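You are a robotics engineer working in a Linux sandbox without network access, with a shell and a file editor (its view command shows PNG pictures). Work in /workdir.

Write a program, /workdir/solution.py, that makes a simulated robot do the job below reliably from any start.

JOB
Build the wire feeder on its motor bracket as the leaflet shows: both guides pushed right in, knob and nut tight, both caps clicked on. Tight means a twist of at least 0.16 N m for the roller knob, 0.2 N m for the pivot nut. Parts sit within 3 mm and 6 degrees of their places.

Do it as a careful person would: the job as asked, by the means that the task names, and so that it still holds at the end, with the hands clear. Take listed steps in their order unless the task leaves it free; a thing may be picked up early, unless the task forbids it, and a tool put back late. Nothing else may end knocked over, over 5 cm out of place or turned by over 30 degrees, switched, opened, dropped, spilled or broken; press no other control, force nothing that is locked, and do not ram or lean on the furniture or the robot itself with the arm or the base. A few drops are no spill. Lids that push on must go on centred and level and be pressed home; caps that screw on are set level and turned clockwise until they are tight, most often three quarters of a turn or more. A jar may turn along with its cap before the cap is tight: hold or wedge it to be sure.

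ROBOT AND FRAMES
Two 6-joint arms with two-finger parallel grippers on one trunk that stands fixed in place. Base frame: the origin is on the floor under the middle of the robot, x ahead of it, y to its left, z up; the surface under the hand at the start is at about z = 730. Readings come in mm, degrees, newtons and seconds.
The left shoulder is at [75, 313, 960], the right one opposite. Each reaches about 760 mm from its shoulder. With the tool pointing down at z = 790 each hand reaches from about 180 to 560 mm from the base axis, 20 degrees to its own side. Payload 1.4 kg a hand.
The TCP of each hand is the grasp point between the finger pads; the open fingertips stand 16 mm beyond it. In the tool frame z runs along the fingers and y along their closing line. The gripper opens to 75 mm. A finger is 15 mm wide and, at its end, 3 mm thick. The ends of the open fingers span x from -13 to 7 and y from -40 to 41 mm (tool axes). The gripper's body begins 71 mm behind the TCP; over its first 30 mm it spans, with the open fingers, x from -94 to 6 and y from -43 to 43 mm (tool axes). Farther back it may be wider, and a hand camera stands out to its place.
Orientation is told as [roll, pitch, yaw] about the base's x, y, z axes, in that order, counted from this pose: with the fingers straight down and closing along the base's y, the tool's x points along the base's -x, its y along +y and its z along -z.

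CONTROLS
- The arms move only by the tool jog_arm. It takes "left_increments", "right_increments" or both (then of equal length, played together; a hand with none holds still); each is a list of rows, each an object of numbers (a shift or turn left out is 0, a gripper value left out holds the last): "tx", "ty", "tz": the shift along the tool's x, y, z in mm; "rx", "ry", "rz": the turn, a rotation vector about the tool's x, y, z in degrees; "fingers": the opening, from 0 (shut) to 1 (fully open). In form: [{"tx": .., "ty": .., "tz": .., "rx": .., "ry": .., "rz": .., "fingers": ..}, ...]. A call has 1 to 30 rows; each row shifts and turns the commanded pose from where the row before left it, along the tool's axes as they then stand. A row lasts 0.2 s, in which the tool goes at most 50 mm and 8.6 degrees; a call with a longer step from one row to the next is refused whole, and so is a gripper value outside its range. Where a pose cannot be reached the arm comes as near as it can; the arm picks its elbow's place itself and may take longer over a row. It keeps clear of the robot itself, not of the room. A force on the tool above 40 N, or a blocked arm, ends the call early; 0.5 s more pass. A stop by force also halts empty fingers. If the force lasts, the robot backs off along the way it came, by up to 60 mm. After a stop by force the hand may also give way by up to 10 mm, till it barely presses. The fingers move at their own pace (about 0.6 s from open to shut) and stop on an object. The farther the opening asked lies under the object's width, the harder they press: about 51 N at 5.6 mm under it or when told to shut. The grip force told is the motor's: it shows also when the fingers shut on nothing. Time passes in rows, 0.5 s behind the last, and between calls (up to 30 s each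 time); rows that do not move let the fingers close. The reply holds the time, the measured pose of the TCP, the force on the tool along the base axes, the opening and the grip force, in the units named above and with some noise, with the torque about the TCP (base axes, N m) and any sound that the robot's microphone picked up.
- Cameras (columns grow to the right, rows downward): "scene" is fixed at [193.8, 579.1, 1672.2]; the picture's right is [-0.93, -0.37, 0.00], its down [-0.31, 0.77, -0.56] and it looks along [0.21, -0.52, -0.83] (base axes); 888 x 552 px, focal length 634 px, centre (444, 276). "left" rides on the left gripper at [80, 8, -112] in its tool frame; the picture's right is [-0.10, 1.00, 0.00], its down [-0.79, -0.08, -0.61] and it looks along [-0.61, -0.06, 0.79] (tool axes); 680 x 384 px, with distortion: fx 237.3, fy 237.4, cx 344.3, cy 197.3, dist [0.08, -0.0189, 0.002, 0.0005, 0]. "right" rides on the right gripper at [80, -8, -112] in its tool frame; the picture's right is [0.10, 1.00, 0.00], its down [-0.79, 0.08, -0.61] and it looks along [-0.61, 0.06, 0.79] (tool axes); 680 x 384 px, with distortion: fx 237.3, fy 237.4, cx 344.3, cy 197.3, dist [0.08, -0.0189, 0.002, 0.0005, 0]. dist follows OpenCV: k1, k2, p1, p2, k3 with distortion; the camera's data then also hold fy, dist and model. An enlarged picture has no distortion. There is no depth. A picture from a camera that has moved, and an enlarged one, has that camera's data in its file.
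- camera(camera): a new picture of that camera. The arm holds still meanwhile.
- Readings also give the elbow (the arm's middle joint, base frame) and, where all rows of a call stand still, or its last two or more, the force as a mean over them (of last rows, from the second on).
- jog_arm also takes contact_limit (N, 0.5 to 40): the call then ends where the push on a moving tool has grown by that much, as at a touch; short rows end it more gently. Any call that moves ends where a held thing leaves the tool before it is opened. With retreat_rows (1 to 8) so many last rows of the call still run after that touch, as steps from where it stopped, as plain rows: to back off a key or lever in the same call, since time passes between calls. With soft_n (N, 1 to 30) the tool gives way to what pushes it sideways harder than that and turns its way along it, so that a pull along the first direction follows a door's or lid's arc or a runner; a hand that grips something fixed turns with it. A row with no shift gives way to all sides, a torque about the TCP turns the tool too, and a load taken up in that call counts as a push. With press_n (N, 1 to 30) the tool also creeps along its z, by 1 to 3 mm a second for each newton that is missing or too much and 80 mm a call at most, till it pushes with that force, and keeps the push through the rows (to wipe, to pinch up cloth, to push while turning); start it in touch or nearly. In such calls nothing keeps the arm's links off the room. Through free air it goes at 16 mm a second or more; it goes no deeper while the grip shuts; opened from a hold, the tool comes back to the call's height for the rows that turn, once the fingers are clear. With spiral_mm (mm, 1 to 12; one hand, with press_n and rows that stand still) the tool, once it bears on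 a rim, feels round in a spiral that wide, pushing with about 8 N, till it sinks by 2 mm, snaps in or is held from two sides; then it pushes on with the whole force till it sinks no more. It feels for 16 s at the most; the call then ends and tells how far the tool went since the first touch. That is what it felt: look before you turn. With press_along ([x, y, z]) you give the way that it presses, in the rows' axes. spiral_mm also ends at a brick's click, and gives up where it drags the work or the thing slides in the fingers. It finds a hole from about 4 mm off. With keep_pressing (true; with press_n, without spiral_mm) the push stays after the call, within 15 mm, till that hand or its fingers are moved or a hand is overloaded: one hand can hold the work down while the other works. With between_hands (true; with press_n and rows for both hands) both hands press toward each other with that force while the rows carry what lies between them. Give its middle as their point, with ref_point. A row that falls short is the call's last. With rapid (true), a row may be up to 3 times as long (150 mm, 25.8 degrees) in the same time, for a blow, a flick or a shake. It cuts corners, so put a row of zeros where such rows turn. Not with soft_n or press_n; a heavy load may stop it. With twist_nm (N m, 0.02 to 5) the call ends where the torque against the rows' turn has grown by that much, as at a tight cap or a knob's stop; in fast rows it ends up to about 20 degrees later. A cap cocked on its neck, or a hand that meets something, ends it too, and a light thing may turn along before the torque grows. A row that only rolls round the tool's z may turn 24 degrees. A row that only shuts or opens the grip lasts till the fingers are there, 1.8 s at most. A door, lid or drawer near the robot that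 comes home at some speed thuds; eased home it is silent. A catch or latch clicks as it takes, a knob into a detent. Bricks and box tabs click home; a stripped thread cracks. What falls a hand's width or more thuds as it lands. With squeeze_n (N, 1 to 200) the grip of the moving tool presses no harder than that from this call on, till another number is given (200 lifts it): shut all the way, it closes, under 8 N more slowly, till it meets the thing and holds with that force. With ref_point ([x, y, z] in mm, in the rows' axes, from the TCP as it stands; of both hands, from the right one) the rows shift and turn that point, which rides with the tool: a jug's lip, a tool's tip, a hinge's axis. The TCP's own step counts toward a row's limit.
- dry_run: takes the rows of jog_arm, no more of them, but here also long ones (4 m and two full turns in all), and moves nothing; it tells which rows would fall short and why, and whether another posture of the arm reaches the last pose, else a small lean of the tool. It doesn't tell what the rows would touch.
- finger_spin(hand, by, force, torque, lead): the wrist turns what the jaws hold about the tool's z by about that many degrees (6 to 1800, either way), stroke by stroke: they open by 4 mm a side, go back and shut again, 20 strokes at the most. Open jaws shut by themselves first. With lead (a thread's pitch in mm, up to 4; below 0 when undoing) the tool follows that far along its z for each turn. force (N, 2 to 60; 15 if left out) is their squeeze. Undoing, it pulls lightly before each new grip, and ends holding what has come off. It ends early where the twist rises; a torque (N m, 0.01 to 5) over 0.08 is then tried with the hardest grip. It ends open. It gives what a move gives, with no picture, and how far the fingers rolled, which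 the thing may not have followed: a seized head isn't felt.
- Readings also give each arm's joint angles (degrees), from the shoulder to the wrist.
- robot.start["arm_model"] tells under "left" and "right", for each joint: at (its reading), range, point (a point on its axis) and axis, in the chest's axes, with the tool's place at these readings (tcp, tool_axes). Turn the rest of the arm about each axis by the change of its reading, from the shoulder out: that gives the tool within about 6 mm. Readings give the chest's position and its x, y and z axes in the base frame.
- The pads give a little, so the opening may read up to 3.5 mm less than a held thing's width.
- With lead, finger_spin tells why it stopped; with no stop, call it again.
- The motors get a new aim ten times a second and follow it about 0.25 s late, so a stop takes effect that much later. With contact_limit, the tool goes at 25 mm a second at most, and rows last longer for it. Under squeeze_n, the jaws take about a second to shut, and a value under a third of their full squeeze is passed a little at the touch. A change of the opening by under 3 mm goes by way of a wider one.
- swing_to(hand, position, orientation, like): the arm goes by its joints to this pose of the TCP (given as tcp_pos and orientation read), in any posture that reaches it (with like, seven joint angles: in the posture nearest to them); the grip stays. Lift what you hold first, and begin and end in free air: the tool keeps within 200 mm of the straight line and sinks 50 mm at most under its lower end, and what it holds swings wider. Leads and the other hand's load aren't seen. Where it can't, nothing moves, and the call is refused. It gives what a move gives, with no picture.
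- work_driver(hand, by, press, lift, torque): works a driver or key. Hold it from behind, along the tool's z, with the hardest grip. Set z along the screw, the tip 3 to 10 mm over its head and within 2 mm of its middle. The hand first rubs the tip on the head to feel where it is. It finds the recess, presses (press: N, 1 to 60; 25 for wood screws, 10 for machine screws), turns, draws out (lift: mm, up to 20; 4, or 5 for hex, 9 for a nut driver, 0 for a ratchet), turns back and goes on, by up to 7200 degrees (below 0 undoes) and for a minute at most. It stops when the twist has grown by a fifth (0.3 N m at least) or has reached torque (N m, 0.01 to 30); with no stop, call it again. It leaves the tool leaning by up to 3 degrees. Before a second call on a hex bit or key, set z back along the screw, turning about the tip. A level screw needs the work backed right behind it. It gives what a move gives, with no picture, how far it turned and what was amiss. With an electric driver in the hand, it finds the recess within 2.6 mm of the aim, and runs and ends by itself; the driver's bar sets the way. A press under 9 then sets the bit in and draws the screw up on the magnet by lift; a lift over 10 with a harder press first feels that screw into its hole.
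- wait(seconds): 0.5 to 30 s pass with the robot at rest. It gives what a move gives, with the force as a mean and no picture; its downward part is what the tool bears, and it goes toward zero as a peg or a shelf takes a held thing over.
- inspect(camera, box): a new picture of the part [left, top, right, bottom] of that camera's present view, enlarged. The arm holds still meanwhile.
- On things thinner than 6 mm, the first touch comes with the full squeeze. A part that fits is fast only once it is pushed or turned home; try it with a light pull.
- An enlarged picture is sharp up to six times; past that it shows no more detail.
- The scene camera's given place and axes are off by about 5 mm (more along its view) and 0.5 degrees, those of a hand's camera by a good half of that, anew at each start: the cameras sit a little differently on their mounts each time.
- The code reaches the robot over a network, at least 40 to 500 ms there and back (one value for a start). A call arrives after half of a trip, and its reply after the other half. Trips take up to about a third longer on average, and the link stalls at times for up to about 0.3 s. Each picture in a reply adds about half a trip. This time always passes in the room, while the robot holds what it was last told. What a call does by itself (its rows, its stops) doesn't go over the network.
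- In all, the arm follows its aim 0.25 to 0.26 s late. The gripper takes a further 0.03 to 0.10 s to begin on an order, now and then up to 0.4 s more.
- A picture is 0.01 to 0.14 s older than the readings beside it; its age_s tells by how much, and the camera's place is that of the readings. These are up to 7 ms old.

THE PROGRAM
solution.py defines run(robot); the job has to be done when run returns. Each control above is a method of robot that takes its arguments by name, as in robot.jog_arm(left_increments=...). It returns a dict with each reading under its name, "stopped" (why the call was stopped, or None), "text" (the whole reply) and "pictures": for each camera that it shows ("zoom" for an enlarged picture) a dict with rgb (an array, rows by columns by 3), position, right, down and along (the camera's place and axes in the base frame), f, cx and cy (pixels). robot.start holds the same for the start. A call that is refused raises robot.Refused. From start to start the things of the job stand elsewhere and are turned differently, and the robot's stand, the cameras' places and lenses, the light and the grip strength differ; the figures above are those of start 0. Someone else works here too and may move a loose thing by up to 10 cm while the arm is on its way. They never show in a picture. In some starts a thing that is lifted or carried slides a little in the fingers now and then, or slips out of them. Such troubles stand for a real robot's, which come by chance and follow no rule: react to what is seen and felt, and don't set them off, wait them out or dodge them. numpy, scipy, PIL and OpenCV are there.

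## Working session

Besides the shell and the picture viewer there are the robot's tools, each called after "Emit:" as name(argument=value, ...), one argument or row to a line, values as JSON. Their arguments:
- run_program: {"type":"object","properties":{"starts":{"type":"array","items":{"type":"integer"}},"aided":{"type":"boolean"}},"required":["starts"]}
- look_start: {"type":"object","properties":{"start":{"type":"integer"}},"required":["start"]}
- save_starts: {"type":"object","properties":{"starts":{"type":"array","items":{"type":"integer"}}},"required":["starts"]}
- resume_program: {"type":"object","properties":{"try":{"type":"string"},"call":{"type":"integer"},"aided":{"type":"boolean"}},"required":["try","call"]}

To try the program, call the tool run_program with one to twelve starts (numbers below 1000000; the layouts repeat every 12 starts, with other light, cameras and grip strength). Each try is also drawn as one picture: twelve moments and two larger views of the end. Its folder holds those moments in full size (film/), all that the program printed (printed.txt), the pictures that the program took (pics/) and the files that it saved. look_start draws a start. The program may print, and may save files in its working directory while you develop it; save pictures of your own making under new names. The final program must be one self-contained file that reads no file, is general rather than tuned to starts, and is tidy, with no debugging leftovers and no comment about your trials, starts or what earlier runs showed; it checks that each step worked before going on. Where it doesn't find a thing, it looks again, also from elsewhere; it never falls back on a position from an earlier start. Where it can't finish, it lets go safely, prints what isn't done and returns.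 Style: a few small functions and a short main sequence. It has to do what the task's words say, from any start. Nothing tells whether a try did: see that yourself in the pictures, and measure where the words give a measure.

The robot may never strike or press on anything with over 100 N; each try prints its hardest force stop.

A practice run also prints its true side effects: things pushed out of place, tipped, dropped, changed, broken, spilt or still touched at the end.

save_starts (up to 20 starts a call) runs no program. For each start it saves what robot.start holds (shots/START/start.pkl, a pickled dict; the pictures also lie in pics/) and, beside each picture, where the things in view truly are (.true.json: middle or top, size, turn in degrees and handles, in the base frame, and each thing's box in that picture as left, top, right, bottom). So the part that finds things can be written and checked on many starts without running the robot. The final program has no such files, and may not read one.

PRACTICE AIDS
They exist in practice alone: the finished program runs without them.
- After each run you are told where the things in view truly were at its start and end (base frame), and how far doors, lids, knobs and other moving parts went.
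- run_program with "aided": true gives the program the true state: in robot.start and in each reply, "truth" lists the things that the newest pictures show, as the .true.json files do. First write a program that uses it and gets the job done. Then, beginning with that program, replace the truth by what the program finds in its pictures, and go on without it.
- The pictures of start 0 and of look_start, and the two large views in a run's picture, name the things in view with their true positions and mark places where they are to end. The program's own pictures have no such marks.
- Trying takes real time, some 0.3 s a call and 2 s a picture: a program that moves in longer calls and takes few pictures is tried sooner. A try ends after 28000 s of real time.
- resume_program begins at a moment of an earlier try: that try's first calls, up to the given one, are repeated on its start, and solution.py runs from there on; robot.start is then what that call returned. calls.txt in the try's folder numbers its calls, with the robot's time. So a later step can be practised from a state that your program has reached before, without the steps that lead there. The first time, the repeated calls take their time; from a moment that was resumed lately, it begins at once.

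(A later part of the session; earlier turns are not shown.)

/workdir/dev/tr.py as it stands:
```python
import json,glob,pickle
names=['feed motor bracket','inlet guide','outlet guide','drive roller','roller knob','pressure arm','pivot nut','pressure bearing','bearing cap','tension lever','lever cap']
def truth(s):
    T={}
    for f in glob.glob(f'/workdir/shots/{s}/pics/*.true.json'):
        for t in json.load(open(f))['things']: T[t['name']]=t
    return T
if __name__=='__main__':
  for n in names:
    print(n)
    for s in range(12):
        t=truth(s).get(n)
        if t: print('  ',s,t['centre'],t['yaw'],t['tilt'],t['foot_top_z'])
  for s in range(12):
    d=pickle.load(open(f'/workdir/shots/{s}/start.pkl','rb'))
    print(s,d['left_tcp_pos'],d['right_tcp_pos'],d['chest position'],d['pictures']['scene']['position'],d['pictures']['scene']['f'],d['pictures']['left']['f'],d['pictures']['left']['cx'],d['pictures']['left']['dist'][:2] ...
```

```bash
cd /workdir/dev; ls; wc -l src/*; cat main1.py; cat dbg.py; cat build.py
```

```text
__pycache__
a1.py
a2.py
b0.py
b1.pkl
b1.py
build.py
c1.py
c2.py
c3.py
d0.py
d1.py
dbg.py
drag.py
ds.pkl
ds.py
dv.py
e0.py
e1.py
e2.py
e2_new.pkl
e2_old.pkl
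e3.py
e4.py
ed.py
f0.py
f1.py
f2.py
f3.pkl
f3.py
f4.py
f5.py
fake.py
g1.py
g2.py
h0.py
h1.py
h2.py
h3.py
h4.py
h5.py
hs.py
jg.py
k0.py
k1.py
k2.py
kin.py
ld.py
lg
main1.py
mont.py
old
p0.py
p1.py
p2.pkl
p2.py
p3.pkl
p3.py
plot.py
ps.py
q0.py
q1.py
q2.py
q3.py
q4.pkl
q4.py
q5.py
rg
sol.py
src
tb
tr.py
v
   82 src/00_base.py
  130 src/10_shapes.py
  161 src/20_things.py
  114 src/30_fit.py
   39 src/35_search.py
   98 src/37_colour.py
  233 src/40_arm.py
   36 src/45_ground.py
  168 src/50_bench.py
  153 src/55_look.py
  169 src/60_plan.py
  192 src/70_work.py
  103 src/80_screw.py
   58 src/90_main.py
 1736 total
import sys; sys.path.insert(0,'/workdir/dev')
from dbg import *
run=guarded(sol.run)
"""dev harness: logging, overlays, checkpoints"""
import os;os.environ["OPENBLAS_NUM_THREADS"]="1"
import sys,pickle,time,glob,json,importlib.util,shutil,gzip
import numpy as np,cv2
cv2.setNumThreads(1)
np.set_printoptions(precision=2,suppress=True,linewidth=200)
import sol
from sol import *
import tr
S=dict(calls=0,time=0,out=None)
def log(*a):
    if S['out'] is None: S['out']=open('o.txt','w')
    print(f"[{S['calls']}]",*[f'{x:.2f}' if isinstance(x,(float,np.floating)) else x for x in a],file=S['out'],flush=True)
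sol.log=log
class Rob:
    def __init__(s,r): s.r=r;s.start=r.start;s.Refused=r.Refused
    def __getattr__(s,n):
        if n.startswith('_') or n=='r': raise AttributeError(n)
        def f(**k):
            S['calls']+=1;r=getattr(s.r,n)(**k);S['time']=r.get('time',S['time'])
            if n=='jog_arm' and extra(r): log('SAID',extra(r))
            return r
        return f
    def __getstate__(s): return {}
def draw(pic,shape,pose,cover=Shape(),k=1,im=None,col=(0,255,0)):
    if im is None: im=cv2.resize(pic.rgb.astype(np.uint8),None,fx=k,fy=k,interpolation=cv2.INTER_CUBIC)
    C=inv(pic.camera)
    for u in (visible_edges(shape,C@pose,pic,(cover+pic.cover).at(C))[1]+.5)*k-.5:
        cv2.circle(im,tuple(np.round(u*16).astype(int)),8,col,-1,cv2.LINE_AA,4)
    return im
def spy():
    orig=sol.best_fit;os.makedirs('fit',exist_ok=True)
    def best_fit(shape,guesses,picture,slack,doubt,cover=Shape(),*a,**k):
        T,q,e=orig(shape,guesses,picture,slack,doubt,cover,*a,**k)
        n=f"fit/{S['calls']:04d}"
        if q*e>S.get(n,-1):
            S[n]=q*e;im=draw(picture,shape,T,cover);cv2.putText(im,f'{q:.2f} {e:.0f}',(5,35),0,.6,(255,255,0),1);cv2.imwrite(n+'.jpg',im[...,::-1])
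            pickle.dump(dict(guesses=np.array(guesses)[:12],camera=picture.camera,focal=picture.focal,centre=picture.centre,slack=slack,doubt=doubt,T=T,q=q,cover=(cover+picture.cover).plain()),open(n+'.pkl','wb'))
        return T,q,e
    sol.best_fit=best_fit
    jog=sol.Hand.jog;J=open('jog.txt','w')
    def j(s,rows,**o):
        a=s.motors
        try: return jog(s,rows,**o)
        finally: print(json.dumps([S['calls'],s.name,S['time'],len(rows),*[np.round(x,3).tolist() for x in(a,s.ordered,s.motors)],s.opening,s.reply[s.name+'_force'],s.reply[s.name+'_torque'],extra(s.reply)]),file=J,flush=True)
    sol.Hand.jog=j
def extra(r): return [l for l in r['text'].split('\n') if 'out of reach' in l or not l.startswith(('time','left','right','chest','stops so'))]
def start_no(): return int(os.getcwd().split('start')[-1].split('_')[0])
def checkpoint(tag,*state):
    if not isinstance(state[0],Bench): return
    pickle.dump(state,gzip.open(f"ck_{S['calls']}.pkl",'wb',1));log('CHECKPOINT',tag,'t',S['time'],'cpu',time.process_time())
sol.checkpoint=checkpoint
sol.print=lambda *a:None if a[0].startswith("Trying") else (log(*a),print(*a))
def restore(robot,run,call,ck=None):
    old=pickle.load(gzip.open(f'/workdir/runs/{run}/ck_{ck or call}.pkl','rb'));S['calls']=call;b=old[0]
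    b.bare_bracket=bracket_shape();names=[p.name for p in b.mounted];new=leaflet()
    for p,q in zip(b.parts,new):
        q.pose,q.sure,q.fast,q.tried=p.pose,p.sure,p.fast,getattr(p,'tried',[])
        if hasattr(p,'home'): q.seat=p.seat@inv(p.home)@q.home
    b.parts=new;b.mounted=[p for p in new if p.name in names]
    for h in b.hands:
        h.robot=robot;h.note(robot.start);h.__dict__.setdefault('barred',np.zeros((0,6)))
        for l in open(f'/workdir/runs/{run}/jog.txt'):
            j=json.loads(l)
            if j[0]<=call and j[1]==h.name: h.ordered=np.array(j[5])
    return b
def truth(robot,hand,*names):
    T={t['name']:t for t in robot.camera(camera=hand.name)['truth']}
    return [(n,T[n]['centre'],T[n]['yaw']) for n in names if n in T]
def true_pose(part,t):
    W=shift(t['centre'])@turn(Z,t['yaw']);c=part.shape.corners();c=(c.max(0)+c.min(0))/2
    if 'guide' in part.name: return W@turn(Z,0 if 'outlet' in part.name else 180)@turn(Y,-84)@shift(-c)
    if part.name=='tension lever': return W@turn(Z,90)@turn(Y,-4)@shift(-c)
    return W@shift(-c)
def cheat(bench):
    T=tr.truth(start_no()%12);t=T['feed motor bracket'];bench.bracket=shift(*t['centre'][:2],730)@turn(Z,t['yaw'])
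    for p in bench.parts: p.pose=true_pose(p,T[p.name])
def guarded(f):
    def run(robot):
        import traceback
        spy()
        try: f(Rob(robot))
        except Exception: log(traceback.format_exc()[-1500:])
        log('END t',S['time'],'cpu',time.process_time())
    return run
import glob,sys
src='\n\n'.join(open(f).read().rstrip('\n')+'\n' for f in sorted(glob.glob('/workdir/dev/src/*.py')))
open('/workdir/dev/sol.py','w').write(src)
```

```bash
cd /workdir/dev; cat src/00_* src/10_* src/20_*
```

```text
"""Builds the wire feeder on its motor bracket, in the leaflet's order.

The joint readings are only good to some millimetres and degrees, so all fine work is done relative to the
hand cameras: simple shape models of the bracket and of the parts are fitted to the edges in their pictures.
Poses are 4 x 4 matrices; units are mm, degrees, newtons and seconds.
"""
import functools
import itertools
from dataclasses import dataclass, field

import cv2
import numpy as np
from numpy.lib.stride_tricks import sliding_window_view
from numpy.linalg import inv, norm
from scipy import ndimage
from scipy.optimize import least_squares
from scipy.spatial import ConvexHull, KDTree
from scipy.spatial.transform import Rotation

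X, Y, Z = np.eye(3)
HERE = np.eye(4)
TABLE = 730.0


class Trouble(Exception):
    """A step did not work out; the message says how."""


# ---------------------------------------------------------------------------------------------- poses

def shift(*offset):
    pose = np.eye(4)
    pose[:3, 3] = np.ravel(offset)
    return pose


def turn(axis, angle=1.0):
    pose = np.eye(4)
    pose[:3, :3] = cv2.Rodrigues(np.radians(angle) * np.asarray(axis, float))[0]
    return pose


def from_step(step):
    return shift(step[:3]) @ turn(step[3:])


def to_step(pose):
    return np.r_[pose[:3, 3], Rotation.from_matrix(pose[:3, :3]).as_rotvec(degrees=True)]


def carry(pose, points):
    return np.asarray(points) @ pose[:3, :3].T + pose[:3, 3]


def placed(poses, points):
    """The points as each of many poses carries them."""
    return points @ np.swapaxes(poses[..., :3, :3], -1, -2) + poses[..., None, :3, 3]


def unit(vector):
    return vector / np.maximum(norm(vector, axis=-1, keepdims=True), 1e-12)


def angle_between(a, b):
    return np.degrees(np.arctan2(norm(np.cross(a, b)), np.dot(a, b)))


def about(point, rotation):
    return shift(point) @ rotation @ shift(-point)


def aimed(pose, axis, direction):
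    """The pose, turned on the spot by the least that makes its own `axis` point along `direction`."""
    now = pose[:3, :3] @ axis
    swing = turn(unit(np.cross(now, direction)), angle_between(now, direction))
    return about(pose[:3, 3], swing) @ pose


def spun(pose, across):
    """The pose, turned about its z so that its y comes nearest to the given direction."""
    x, y, _ = across @ pose[:3, :3]
    return pose @ turn(Z, np.degrees(np.arctan2(-x, y)))
# ---------------------------------------------------------------------------------------------- shapes

class Shape:
    """Convex solids, and the edges by which a camera knows them.

    An edge sample is a point, its tangent, two normals of which one must face the eye, and one that must not.
    A cone is kept as its frame and end circles, since its outline depends on the view.
    """

    def __init__(self, solids=(), edges=np.zeros((0, 5, 3)), cones=()):
        self.solids, self.edges, self.cones = list(solids), edges, list(cones)

    def __add__(self, other):
        return Shape(self.solids + other.solids, np.vstack([self.edges, other.edges]), self.cones + other.cones)

    def at(self, pose):
        edges = self.edges @ pose[:3, :3].T
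        edges[:, 0] += pose[:3, 3]
        back = inv(pose)
        solids = [(carry(pose, corners), planes @ back) for corners, planes in self.solids]
        return Shape(solids, edges, [(pose @ frame, *ends) for frame, *ends in self.cones])

    def plain(self):
        """The same solids without their edges."""
        return Shape(self.solids)

    def corners(self):
        return np.vstack([solid[0] for solid in self.solids])

    def hides(self, points, eye):
        """Which of the points cannot be seen from the eye."""
        hidden = np.zeros(len(points), bool)
        for _, planes in self.solids:
            start = planes[:, :3] @ points.T + planes[:, 3:] + 0.1
            end = (planes[:, :3] @ eye + planes[:, 3] + 0.1)[:, None]
            crossing = start / (start - end + 1e-9)
            enters = np.where(start > 0, np.where(end > 0, 2, crossing), 0).max(0)
            hidden |= enters < np.where(end > 0, crossing, 1).min(0)
        return hidden

    def distance(self, points, limit):
        """About how far each point is from the shape, up to the limit; below zero inside it."""
        flat = points.reshape(-1, 3)
        nearest = np.full(len(flat), limit, float)
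        for corners, planes in self.solids:
            near = np.arange(len(flat))
            for axis in (2, 1, 0):
                along = flat[near, axis]
                near = near[(along > corners[:, axis].min() - limit) & (along < corners[:, axis].max() + limit)]
            nearest[near] = np.minimum(nearest[near], (flat[near] @ planes[:, :3].T + planes[:, 3]).max(1))
        return nearest.reshape(points.shape[:-1])

    def outline(self, eye):
        """Points and tangents of the edges and rounded outlines that face the eye."""
        facing = np.einsum('nij,nj->in', self.edges[:, 2:], unit(eye - self.edges[:, 0]))
        samples = [self.edges[(facing[:2].max(0) > 0.1) & (facing[2] <= 0.1), :2]]
        for frame, z0, r0, z1, r1 in self.cones:
            x, y, z = (eye - frame[:3, 3]) @ frame[:3, :3]
            graze = (r0 + (r1 - r0) * (z - z0) / (z1 - z0)) / np.hypot(x, y)
            for side in (-1, 1) if abs(graze) < 0.8 else ():
                angle = np.arctan2(y, x) + side * np.arccos(graze)
                out = np.array([np.cos(angle), np.sin(angle), 0])
                samples.append(line(*carry(frame, [r0 * out + z0 * Z, r1 * out + z1 * Z])).edges[:, :2])
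        samples = np.vstack(samples)
        return samples[:, 0], samples[:, 1]


def edge(points, tangents, face, other_face, away=0):
    return Shape(edges=np.stack(np.broadcast_arrays(points, tangents, face, other_face, away), 1))


def line(start, end, face=Z, other_face=Z, away=0):
    span = np.subtract(end, start)
    count = int(min(norm(span) * 1.25, 3.1 * norm(span) ** 0.5))
    return edge(start + np.outer(np.arange(1, count + 1) / (count + 1), span), unit(span), face, other_face, away)


def spokes(count):
    angles = np.arange(count) * 2 * np.pi / count
    return np.c_[np.cos(angles), np.sin(angles), np.zeros(count)]


def ring(z, radius, face=Z, rim=False):
    """A circle round the z axis: a mark on a flat face or, as a rim, that face's outer edge."""
    out = spokes(int(17.1 * radius ** 0.5))
    return edge(radius * out + z * Z, np.cross(Z, out), face, out if rim else face)


def solid(corners):
    corners = np.array(corners, float)
    return Shape([(corners, np.unique(ConvexHull(corners).equations.round(5), axis=0))])


def box(xs, ys, zs):
    corners = np.array(list(itertools.product(xs, ys, zs)), float)
    shape = solid(corners)
    for a, b in itertools.combinations(corners, 2):
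        if np.count_nonzero(a - b) == 1:
            shape += line(a, b, *np.diag(np.sign(a - corners.mean(0)))[a == b])
    return shape


def bevelled_box(xs, ys, zs, bevel, dark=False):
    """A box with cut edges; of a dark one only the outline shows."""
    corners = np.array(list(itertools.product(xs, ys, zs)), float)
    outward = np.sign(corners - corners.mean(0))
    inner = corners - bevel * outward
    shape = solid(np.vstack([inner + bevel * outward * axis for axis in (X, Y, Z)]))
    for a, b in itertools.combinations(range(8), 2):
        faces = np.diag(outward[a])[outward[a] == outward[b]]
        for face in faces if len(faces) == 2 else ():
            cut = unit(faces.sum(0))
            for normals in ((face, face, cut), (cut, cut, face)) if dark else [(face, cut)]:
                shape += line(inner[a] + bevel * face, inner[b] + bevel * face, *normals)
    return shape


def cone(z0, r0, z1, r1, rims=(True, True)):
    shape = solid(np.vstack([r0 * spokes(16) + z0 * Z, r1 * spokes(16) + z1 * Z]))
    for z, radius, face in itertools.compress(((z0, r0, -Z), (z1, r1, Z)), rims):
        shape += ring(z, radius, face, rim=True)
    return shape + Shape(cones=[(HERE, z0, r0, z1, r1)])


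def cylinder(z0, z1, radius, rims=(True, True)):
    return cone(z0, radius, z1, radius, rims)


def joined(shapes):
    return sum(shapes, Shape())
# ---------------------------------------------------------------------------------------------- the things

SHAFT, PIVOT, LEVER_POST = shift(0, -36, 0), shift(-45, 16, 0), shift(47, -46, 0)
WOOD, GREEN, GREY, YELLOW, RED, BLUE, HIDDEN = range(7)
BEARING_PIN = shift(45, -23, 0)
NO_RIM, LOWER_RIM, UPPER_RIM = (False, False), (True, False), (False, True)


def bracket_shape():
    """The motor bracket; its origin lies on the table under its middle, and x runs from IN to OUT."""
    base = bevelled_box((-85, 85), (-80, 80), (0, 3.5), 0.5, dark=True)
    base += joined(ring(4, 3.33).at(shift(x, y, 0)) for x in (-74, 74) for y in (-68, 68))
    stand = box((-28, 28), (-64, -8), (4, 58)) + box((-55, 57), (59, 63), (4, 58))
    plate = bevelled_box((-59.93, 59.93), (-64.93, 64.93), (58, 65.8), 1.63, dark=True)
    plate += joined(ring(66, 3.87).at(shift(x, y, 0)) for x, y in ((-24, -54), (24, -54), (-20, 52), (20, 52)))
    stops = box((-15, 20), (25, 29), (65, 74)) + box((37, 57), (46, 54), (65, 80))
    block = box((43.9, 60.1), (-9.06, 9.06), (63, 85))
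    block += (ring(43.9, 4.35, -Z) + ring(60.1, 4.35)).at(shift(0, 0, 78) @ turn(Y, 90))
    blocks = joined(block.at(shift(0, -20, 0) @ turn(Z, angle)) for angle in (0, 180))
    shaft = cylinder(66, 71, 7.95, UPPER_RIM) + cylinder(72, 81.6, 4.9, UPPER_RIM) + cylinder(82, 93.5, 3).plain()
    pivot = cylinder(66, 79, 3.9, NO_RIM) + cylinder(79, 89.5, 3).plain()
    post = cylinder(66, 85.1, 6.95) + cone(85.1, 6.95, 86.1, 6.1, UPPER_RIM)
    post += cylinder(86, 100.85, 2.9, UPPER_RIM) + cone(100.85, 2.9, 102.1, 1.9, UPPER_RIM)
    posts = shaft.at(SHAFT) + pivot.at(PIVOT) + post.at(LEVER_POST)
    return base + stand.plain() + plate + stops.plain() + blocks + posts


def guide_shape():
    head = cylinder(0.3, 15.2, 7) + cone(15.2, 7, 16, 6.3, NO_RIM) + ring(16, 2.7)
    return head + cylinder(-29, 0.3, 4, NO_RIM) + cone(-38, 1.7, -29, 4, LOWER_RIM)


def roller_shape():
    body = cylinder(0.75, 11.25, 15) + cone(11.25, 15, 12, 14.4, UPPER_RIM) + ring(12, 5.96)
    groove = ring(4.6, 15, rim=True) + ring(6.5, 15, rim=True)
    return body + groove + cone(0, 14.4, 0.75, 15, NO_RIM)


def knob_shape():
    top = cylinder(14, 16.1, 12.7) + cone(16.1, 12.7, 17, 12, UPPER_RIM)
    return ring(0, 3.9, -Z) + cylinder(0, 5.5, 8, LOWER_RIM) + cylinder(5.5, 13.3, 13.5) + top


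def arm_shape():
    hub = cylinder(0, 14, 9) + ring(14, 4.7) + ring(0, 4.7, -Z)
    bar = bevelled_box((5, 102), (-7, 7), (0, 13.9), 1.5) + bevelled_box((34, 56), (-31.6, -5), (0, 7), 1.5)
    pin = cylinder(7, 23.7, 4, UPPER_RIM) + cone(23.7, 4, 25, 2.77, UPPER_RIM)
    fork = bevelled_box((82, 102), (-7.1, 7.1), (13.9, 21), 1)
    fork += joined(bevelled_box(prong, (-7.1, 7.1), (21, 29.1), 1) for prong in ((82, 88.4), (96, 102)))
    return hub + bar + pin.at(BEARING_PIN) + fork


def nut_shape():
    top = cone(14.2, 12.5, 15, 11.9, UPPER_RIM) + ring(15, 3.94)
    return ring(0, 3.9, -Z) + cylinder(0, 5, 7, LOWER_RIM) + cylinder(5, 14.2, 12.5) + top


def bearing_shape():
    rings = ((9, 11.05), (8.4, 10.45), (8.4, 6.5), (9, 6), (9, 4.9), (8.4, 4.38))
    face = ring(9, 12.38, rim=True) + joined(ring(z, radius) for z, radius in rings)
    body = cone(0, 12.4, 0.53, 13, NO_RIM) + cylinder(0.53, 8.37, 13)
    return body + face + joined(ring(9 - z, radius, -Z) for z, radius in rings)


def cap_shape():
    groove = ring(8.23, 7.19, rim=True) + ring(9.63, 7.19, rim=True)
    return ring(0, 4, -Z) + cylinder(0, 11, 7.19) + groove + cone(11, 7.19, 12, 6.43, UPPER_RIM)


def lever_shape():
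    """The tension lever; its origin lies under its eye, and its rod runs along x."""
    eye = cylinder(0.1, 7.1, 7.45) + ring(8, 6.9, rim=True) + ring(8, 3.93) + ring(7.2, 3.34)
    rod = cylinder(6, 72, 2.35, NO_RIM) + cylinder(72, 73.2, 6.95) + cylinder(73.2, 81.4, 5.8).plain()
    knob = cone(81.4, 9.1, 82.25, 9.97, LOWER_RIM) + cylinder(82.25, 110.8, 9.97)
    return eye + (rod + knob).at(shift(0, 0, 4) @ turn(Y, 90))


class Hold:
    """A round or flat-sided stretch of a part, along the z of a frame, where the pads may take it."""

    def __init__(self, width, start, end, frame=HERE, flat=False):
        self.width, self.ends, self.frame, self.flat = width, np.outer([start, end], Z), frame, flat
        self.middle = carry(frame, self.ends.mean(0))


@dataclass(eq=False)
class Part:
    """A part, which goes onto its seat along its own -z."""
    name: str
    shape: Shape
    colour: int
    seat: np.ndarray            # its place on the bracket
    travel: float               # from the first touch to the seat
    holds: list                 # it is put on by the first; a second serves to lay it down better
    clicks: bool = False        # it snaps on
    round: bool = True          # its turn about z does not matter
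    play: float = 9.0           # or else how far that turn may be off when it is put on
    height: float = 0.0         # given if it fits either way up
    torque: float = 0.0         # given if it screws on
    rides: str = ''             # the part that carries its seat
    clamps: str = ''            # the part that can no longer swing once it is tight
    pose: np.ndarray = None     # where it was last seen or let go
    sure: float = 0.0           # how sure it is that it lies there
    fast: bool = False          # it has been felt to be tight, or has clicked
    tried: list = field(default_factory=list)   # hands and tool poses with which it has been gripped, and a weight

    def __post_init__(self):
        middles = [corners.mean(0) for corners, _ in self.shape.solids]
        volumes = [ConvexHull(corners).volume for corners, _ in self.shape.solids]
        self.home, self.hold = self.seat, self.holds[0]
        self.corners = self.shape.corners()
        self.size = np.ptp(self.corners, axis=0).max()
        self.middle = np.average(middles, 0, volumes)
        self.mark = middles[np.argmax(volumes)] if self.colour == RED else self.middle

    @property
    def width(self):
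        return self.hold.width


def leaflet():
    """The parts in the order in which they go on."""
    arm, lever = PIVOT @ shift(0, 0, 66) @ turn(Z, 0.5), LEVER_POST @ shift(0, 0, 86) @ turn(Z, 90)
    tab = Hold(22, 15, 27, shift(45, 0, 3.5) @ turn(X, 90) @ turn(Z, 90), flat=True)
    handle = Hold(20, 84, 96, shift(0, 0, 4) @ turn(Y, 90))
    return [
        Part('inlet guide', guide_shape(), BLUE, shift(-60, -20, 78) @ turn(Y, -90), 38, [Hold(14, 6, 16)]),
        Part('outlet guide', guide_shape(), YELLOW, shift(60, -20, 78) @ turn(Y, 90), 38, [Hold(14, 6, 16)]),
        Part('drive roller', roller_shape(), GREY, SHAFT @ shift(0, 0, 72), 22, [Hold(30, 1, 11)], height=12),
        Part('roller knob', knob_shape(), GREY, SHAFT @ shift(0, 0, 84), 10, [Hold(27, 5, 14)], torque=0.16),
        Part('pressure arm', arm_shape(), GREY, arm, 24, [Hold(18, 1, 13), tab], round=False),
        Part('pivot nut', nut_shape(), YELLOW, PIVOT @ shift(0, 0, 80), 10, [Hold(25, 5, 14)], torque=0.2,
             clamps='pressure arm'),
        Part('pressure bearing', bearing_shape(), RED, arm @ BEARING_PIN @ shift(0, 0, 7), 18, [Hold(26, 0.5, 8.5)],
             height=9, rides='pressure arm'),
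        Part('bearing cap', cap_shape(), GREY, arm @ BEARING_PIN @ shift(0, 0, 17), 8, [Hold(14, 1, 11)],
             clicks=True, rides='pressure arm'),
        Part('tension lever', lever_shape(), RED, lever, 16, [Hold(15, 0.5, 7.5), handle], round=False, play=3.5, height=8),
        Part('lever cap', cap_shape(), YELLOW, LEVER_POST @ shift(0, 0, 95), 7, [Hold(14, 1, 11)], clicks=True),
    ]


def finger_sections(opening):
    """Corners of a finger's cross-sections in the tool's frame, from its tip to its root."""
    sections = ((16, -5.5, 6.2, 3), (-13, -33, 5.8, 8.5), (-52, -95, 5.8, 26), (-71, -95, 5.8, 26))
    return np.array([[(x, opening / 2 + y, z) for x in (back, front) for y in (0, thick)]
                     for z, back, front, thick in sections])


def fingers_shape(opening):
    sections = finger_sections(opening)
    fingers = joined(solid(np.vstack(sections[k:k + 2]) * [1, side, 1]) for k in (0, 1) for side in (-1, 1))
    return fingers + solid(list(itertools.product((-94, 6), (-50, 50), (-100, -62))))


def finger_edges(opening):
    """The edges of the fingers that their own camera sees."""
    edges = np.array([[(5, 0, 16), (-5, 0, 16)], [(-6.84, -0.35, 14), (-33.2, 0.91, -14)],
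                      [(5.59, 3.27, 14), (5.61, 7.69, -10.9)], [(5.61, 7.69, -10.9), (5.47, 20, -40)],
                      [(6.15, 0, 15.5), (6.15, 2.5, 15.5)]]) + opening / 2 * Y
    return joined(line(*(ends * [1, side, 1]), X, X) for ends in edges for side in (-1, 1))
```

```bash
cd /workdir/dev; cat src/30_* src/35_* src/37_* 
```

```text
# ---------------------------------------------------------------------------------------------- edge fitting

class Picture:
    """An enlarged, and so undistorted, picture with the camera's pose and the fingers that cover part of it."""

    def __init__(self, data, camera, cover):
        self.camera, self.cover = camera, cover
        self.rgb = data['rgb'].astype(np.float32)
        self.focal = data['f']
        self.centre = np.array([data['cx'], data['cy']]) - 0.5
        self.size = np.array(self.rgb.shape[1::-1])

    def project(self, points):
        return points[..., :2] / np.maximum(points[..., 2:], 1.0) * self.focal + self.centre

    def on_level(self, pixel, height):
        """The point at this height that the pixel shows."""
        ray = self.camera[:3, :3] @ [*(pixel - self.centre), self.focal]
        return self.camera[:3, 3] + ray * (height - self.camera[2, 3]) / min(ray[2], -1)

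    def scale_on_table(self):
        """Pixels per mm where the middle of the picture meets the table."""
        return max(0.5, self.focal / carry(inv(self.camera), self.on_level(self.size / 2, TABLE))[2])

    def silhouette(self, shape, margin):
        """The pixels that show the shape or come within `margin` mm of it."""
        mask = np.zeros(self.rgb.shape[:2], np.uint8)
        for corners, _ in shape.solids:
            seen = carry(inv(self.camera), corners)
            if seen[:, 2].min() > 5:
                outline = cv2.convexHull(self.project(seen).round().astype(np.int32))
                cv2.fillConvexPoly(mask, outline, 1)
                cv2.polylines(mask, [outline], True, 1, 1 + int(2 * margin * self.focal / seen[:, 2].max()))
        return mask > 0

    def shows(self, pixels, margin=2):
        return np.all((pixels > margin) & (pixels < self.size - 1 - margin), -1)

    def steps_across(self, pixels, normals, reach):
        """Offsets and strengths (0 to 1) of the colour steps on short lines through the pixels."""
        pace = max(1.0, reach / 10)
        offsets = np.arange(-np.ceil(reach / pace) - 2, np.ceil(reach / pace) + 3) * pace
        smooth = cv2.GaussianBlur(self.rgb, (0, 0), 0.8 * pace)
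        lines = pixels[:, None] + offsets[:, None] * normals[:, None]
        beside = 1.5 * pace * normals[:, None, ::-1] * [1, -1]
        colours = sum(cv2.remap(smooth, (lines + k * beside).astype(np.float32), None, cv2.INTER_LINEAR,
                                borderMode=cv2.BORDER_REPLICATE) for k in (-1, 0, 1)) / 3
        slope = norm(colours[:, 2:] - colours[:, :-2], axis=2)
        before, here, after = slope[:, :-2], slope[:, 1:-1], slope[:, 2:]
        strength = np.where((here > before) & (here >= after), np.maximum(here - 5, 0), 0)
        finer = np.clip(0.5 * (after - before) / np.maximum(2 * here - before - after, 1e-6), -1, 1)
        return offsets[2:-2] + finer * pace, strength / (strength + 20)


def visible_edges(shape, pose, picture, cover, most=np.inf):
    """The edge samples that the picture shows, their pixels and normals, and the share of the shape that is in view.

    The pose and the cover are given in the camera's frame.
    """
    eye = inv(pose)[:3, 3]
    points, tangents = shape.outline(eye)
    kept = np.flatnonzero(picture.shows(picture.project(carry(pose, points))))
    stride = 1 + int(len(kept) / most)
    kept = kept[::stride][~cover.hides(carry(pose, points[kept[::stride]]), np.zeros(3))]
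    share = stride * len(kept) / len(points)
    kept = kept[~shape.hides(points[kept], eye)]
    pixels = picture.project(carry(pose, points[kept]))
    along = unit(picture.project(carry(pose, points[kept] + 0.1 * tangents[kept])) - pixels)
    return points[kept], pixels, along[:, ::-1] * [1, -1], share


class EdgeSearch:
    """The colour steps that a picture has near each of some edge samples."""

    def __init__(self, picture, samples, pose, reach):
        self.picture = picture
        self.points, self.pixels, self.normals = samples
        self.scale = picture.focal / carry(pose, self.points)[:, 2:]
        usual = np.median(self.scale)
        offsets, self.strengths = picture.steps_across(self.pixels, self.normals * self.scale / usual, max(3, reach * usual))
        self.offsets = offsets * self.scale / usual

    def match(self, pose, spread):
        """For each sample: how far its likeliest edge lies (mm), its weight, and how a small step moves it."""
        seen = carry(pose, self.points)
        gaps = self.offsets - np.sum((self.picture.project(seen) - self.pixels) * self.normals, 1, keepdims=True)
        likely = self.strengths * np.exp(-0.5 * (gaps / np.maximum(spread * self.scale, 0.6)) ** 2)
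        best = np.arange(len(gaps)), likely.argmax(1)
        push = np.c_[self.normals, -np.sum(self.normals * seen[:, :2], 1) / seen[:, 2]]
        push = (push * self.picture.focal / seen[:, 2:] / self.scale) @ pose[:3, :3]
        return (gaps / self.scale)[best], likely[best], np.c_[push, np.radians(np.cross(self.points, push))]


def fit_edges(shape, guess, picture, reach, doubt, cover):
    """Moves a shape onto the picture's edges; returns its pose, how well it fits (0 to 1) and how much it explains.

    `reach` is how far off the edges may lie, `doubt` how far off the guess may be along and about the shape's
    own axes, and `cover` what else stands before the camera.
    """
    pose = guess
    hold = np.diag(1 / np.square(doubt, dtype=float))
    for span in np.geomspace(reach, 0.6, 2 + int(np.log2(reach / 0.6))):
        *samples, _ = visible_edges(shape, pose, picture, cover)
        if len(samples[0]) < 10:
            return guess, 0.0, 0.0
        search = EdgeSearch(picture, samples, pose, span)
        for spread in span * np.array([0.6, 0.45, 0.35, 0.25]):
            gaps, weights, moves = search.match(pose, spread)
            weighted = moves.T * weights / (4 * spread) ** 2
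            strayed = to_step(inv(guess) @ pose)
            pose = pose @ from_step(np.linalg.solve(weighted @ moves + hold, weighted @ gaps - hold @ strayed))
    hits, spots = np.minimum(2 * weights, 1), search.pixels / np.median(search.scale)
    shares = 1 / KDTree(spots).query_ball_point(spots, 0.55, return_length=True)
    return pose, hits.mean(), (shares @ hits) ** 2 / shares.sum()
def edge_maps(picture, shrink, border):
    """How strongly each place of the shrunk picture looks like an edge, for eight directions."""
    small = cv2.resize(picture.rgb, None, fx=shrink, fy=shrink, interpolation=cv2.INTER_AREA)
    slope = (cv2.Sobel(small, -1, 1, 0) + 1j * cv2.Sobel(small, -1, 0, 1)) / 4
    doubled = np.sum(slope ** 2, 2)
    strength = np.maximum(np.sqrt(np.abs(doubled)) - 5, 0)
    maps = []
    for angle in np.arange(8) * np.pi / 4:
        fitting = strength / (strength + 20) * np.maximum(np.cos(np.angle(doubled) - angle), 0) ** 2
        maps.append(np.pad(cv2.GaussianBlur(cv2.dilate(fitting, np.ones((3, 3))) + fitting, (0, 0), 0.7), border))
    return np.array(maps, np.float32) / 2


def slide_onto_edges(shape, guesses, picture, slack, grain, cover):
    """Slides each guess across the view, by up to `slack`, to where it matches best; the best comes first."""
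    shrink = float(np.clip(guesses[0][2, 3] / picture.focal / grain, 0.05, 1))
    span = int(slack / grain) + 1
    windows = sliding_window_view(edge_maps(picture, shrink, span + 1), (2 * span + 1,) * 2, (1, 2))
    scored = []
    for guess in guesses:
        points, pixels, normals, share = visible_edges(shape, guess, picture, cover, most=240)
        if len(points) >= 10:
            ways = np.round(np.arctan2(normals[:, 1], normals[:, 0]) * 8 / np.pi).astype(int) % 8
            columns, rows = (pixels * shrink).astype(int).T + 1
            _, score, _, best = cv2.minMaxLoc(windows[ways, rows, columns].sum(0) / (len(points) + 5))
            across = (np.array(best) - span) / shrink * carry(guess, points)[:, 2].mean() / picture.focal
            scored.append((score * share ** 0.5, shift(*across, 0) @ guess))
    return [guess for _, guess in sorted(scored, key=lambda entry: -entry[0])]


def best_fit(shape, guesses, picture, slack, doubt, cover=Shape(), grain=0.6, tries=3):
    """The fit near one of the guesses, the likeliest first, that explains the most."""
    to_camera = inv(picture.camera)
    cover, guesses = (cover + picture.cover).at(to_camera), to_camera @ guesses
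    starts = slide_onto_edges(shape, guesses, picture, slack, grain, cover)[:tries]
    fits = [fit_edges(shape, start, picture, reach * grain, doubt, cover)
            for start, reach in [*itertools.product(starts, (2, 5)), (guesses[0], 5)]]
    pose, quality, evidence = max(fits, key=lambda fit: fit[2])
    return picture.camera @ pose, quality, evidence
# ---------------------------------------------------------------------------------------------- knowing the parts

def colour_map(picture, cover):
    """The colour of each pixel, or HIDDEN behind the cover. The camera's cast is taken from the wood and the boards."""
    logs = np.log(cv2.GaussianBlur(picture.rgb, (0, 0), 1.0) + 6)
    tints = logs[..., ::2] - logs[..., 1:2]
    casts = np.vstack([tints[::4, ::4].reshape(-1, 2) - usual for usual in ((0.11, -0.26), (-0.35, -0.155))])
    casts = casts[np.abs(casts).max(1) < 0.13]
    red, blue = np.moveaxis(tints - (np.median(casts, 0) if len(casts) > 1000 else 0), 2, 0)
    rules = {HIDDEN: picture.silhouette(cover + picture.cover, 3), BLUE: (blue > 0.28) & (blue - red > 0.68),
             RED: red > 0.4 + 0.3 * np.maximum(-0.55 - blue, 0), YELLOW: blue < -0.5,
             GREEN: red + 0.5 * blue < -0.24, GREY: blue - 0.4 * red > -0.12}
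    return np.select(list(rules.values()), list(rules), WOOD).astype(np.uint8)


def blobs(picture, colours, crowding):
    """Colour, place and area (mm2) of the patches that may be parts; `crowding` limits that colour round them."""
    scale = picture.scale_on_table()
    for colour in (BLUE, RED, YELLOW, GREY):
        mask = (colours == colour).astype(np.float32)
        if colour == GREY:
            mask = (cv2.GaussianBlur(mask, (0, 0), 3 * scale) > 0.6) & (cv2.blur(mask, (int(70 * scale),) * 2) < crowding)
        mask = cv2.morphologyEx(mask.astype(np.uint8), cv2.MORPH_CLOSE, np.ones((int(8 * scale),) * 2))
        _, _, stats, middles = cv2.connectedComponentsWithStats(mask)
        for count, middle in zip(stats[1:, cv2.CC_STAT_AREA], middles[1:]):
            place = picture.on_level(middle, TABLE + 14)
            area = count * (carry(inv(picture.camera), place)[2] / picture.focal) ** 2
            if (6 if colour == RED else 25) < area < 4000 and 140 < place[0] < 740 and abs(place[1]) < 600:
                yield colour, place, area


def resting_turns(part):
    """The ways in which the part can lie on a flat table, but for its turn about the vertical; upright first."""
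    hull = ConvexHull(part.corners)
    heights = -(hull.equations[:, :3] @ part.middle + hull.equations[:, 3])
    downs = []
    for height, down in sorted(zip(heights, hull.equations[:, :3]), key=lambda face: face[1][2]):
        steady = np.max(hull.equations @ [*(part.middle + height * down), 1]) < 1e-3 and height < 17
        down = np.array([np.hypot(*down[:2]), 0, down[2]]) if part.round else down
        needless = part.height and down[2] > 0.1
        if steady and not needless and all(angle_between(down, other) > 20 for other in downs):
            downs.append(down)
    return [aimed(HERE, down + 1e-6 * X, -Z) for down in downs]


def laid(part, rotation, place):
    """The part's pose with this rotation, centred over `place` and with its lowest point level with that."""
    corners = carry(rotation, part.corners)
    return shift(place - corners.min(0) - np.ptp(corners, axis=0) * [0.5, 0.5, 0]) @ rotation


def guesses_at(part, eye, place, floor):
    """The poses in which the part may lie or lean on the floor, if the eye sees its mark in line with the place."""
    leaning = [turn(Y, tilt) for tilt in (22, 45, 158)[:2 if part.height else 3]] if part.size < 40 else []
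    for rest in resting_turns(part) + leaning:
        count = 1 + int((12 + 0.35 * part.size) * (np.hypot(*rest[:2, 2]) if part.round else 1))
        for heading in np.arange(count) * 360 / count:
            pose = laid(part, turn(Z, heading) @ rest, floor * Z)
            mark = carry(pose, part.mark)
            yield shift(eye + (place - eye) * (mark[2] - eye[2]) / (place[2] - eye[2]) - mark) @ pose


def likeness(part, pose, picture, colours):
    """How much more of the part's colour there is inside its outline than just outside (0 to 1)."""
    inside, wider = (picture.silhouette(part.shape.at(pose), margin) & (colours != HIDDEN) for margin in (0, 4))
    own = np.isin(colours, (part.colour, GREY if part.colour == RED else part.colour))
    contrast = own[inside].sum() / (inside.sum() + 50) - own[wider & ~inside].sum() / (wider.sum() - inside.sum() + 1)
    return np.clip(min(contrast / 0.6, 20 * np.sum(colours[inside] == part.colour) / (inside.sum() + 1)), 0, 1)


def looseness(part):
    """How far off a guess at a loose part may be."""
    return np.array([6, 6, 6, 8, 8, 0.001 if part.round else 5])


def settle(part, pose, picture, slack, cover):
    """Fits a loose part from the pose and from a few that lean and turn a little otherwise."""
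    doubt = looseness(part)
    turns = np.vstack([0 * Z, spokes(8), 1.8 * spokes(8)]) + np.outer([0, -0.8, 0.8], Z)[:, None]
    turns = sorted(np.unique((turns * doubt[3:]).reshape(-1, 3).round(), axis=0), key=norm)
    guesses = [pose @ about(part.middle, turn(axis)) for axis in turns]
    return best_fit(part.shape, guesses, picture, slack, doubt, cover, 0.4 + part.size / 200, 4)


def recognise(part, picture, colours, cover, place, floor, hints=()):
    """The pose in which the part fits best at a blob or near a hint, and how sure that is (0 to 1)."""
    guesses = list(guesses_at(part, picture.camera[:3, 3], place, floor))
    fits = [best_fit(part.shape, guesses, picture, 12 + part.size / 6, looseness(part), cover, 0.5 + part.size / 100, 5)]
    if fits[0][1] > 0.15:
        fits.append(settle(part, fits[0][0], picture, 5, cover))
    fits += [settle(part, hint, picture, 12, cover) for hint in hints]
    rated, to_camera = [], inv(picture.camera)
    for pose, quality, evidence in fits:
        afloat = max(0, abs(carry(pose, part.corners)[:, 2].min() - floor) - 10)
        share = visible_edges(part.shape, to_camera @ pose, picture, (cover + picture.cover).at(to_camera))[3]
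        likely = likeness(part, pose, picture, colours) * np.exp(-(afloat / 12) ** 2)
        rated.append((pose, likely * quality * min(1, share + 0.3, evidence / 20), likely * evidence))
    return max(rated, key=lambda fit: fit[2])[:2]
```

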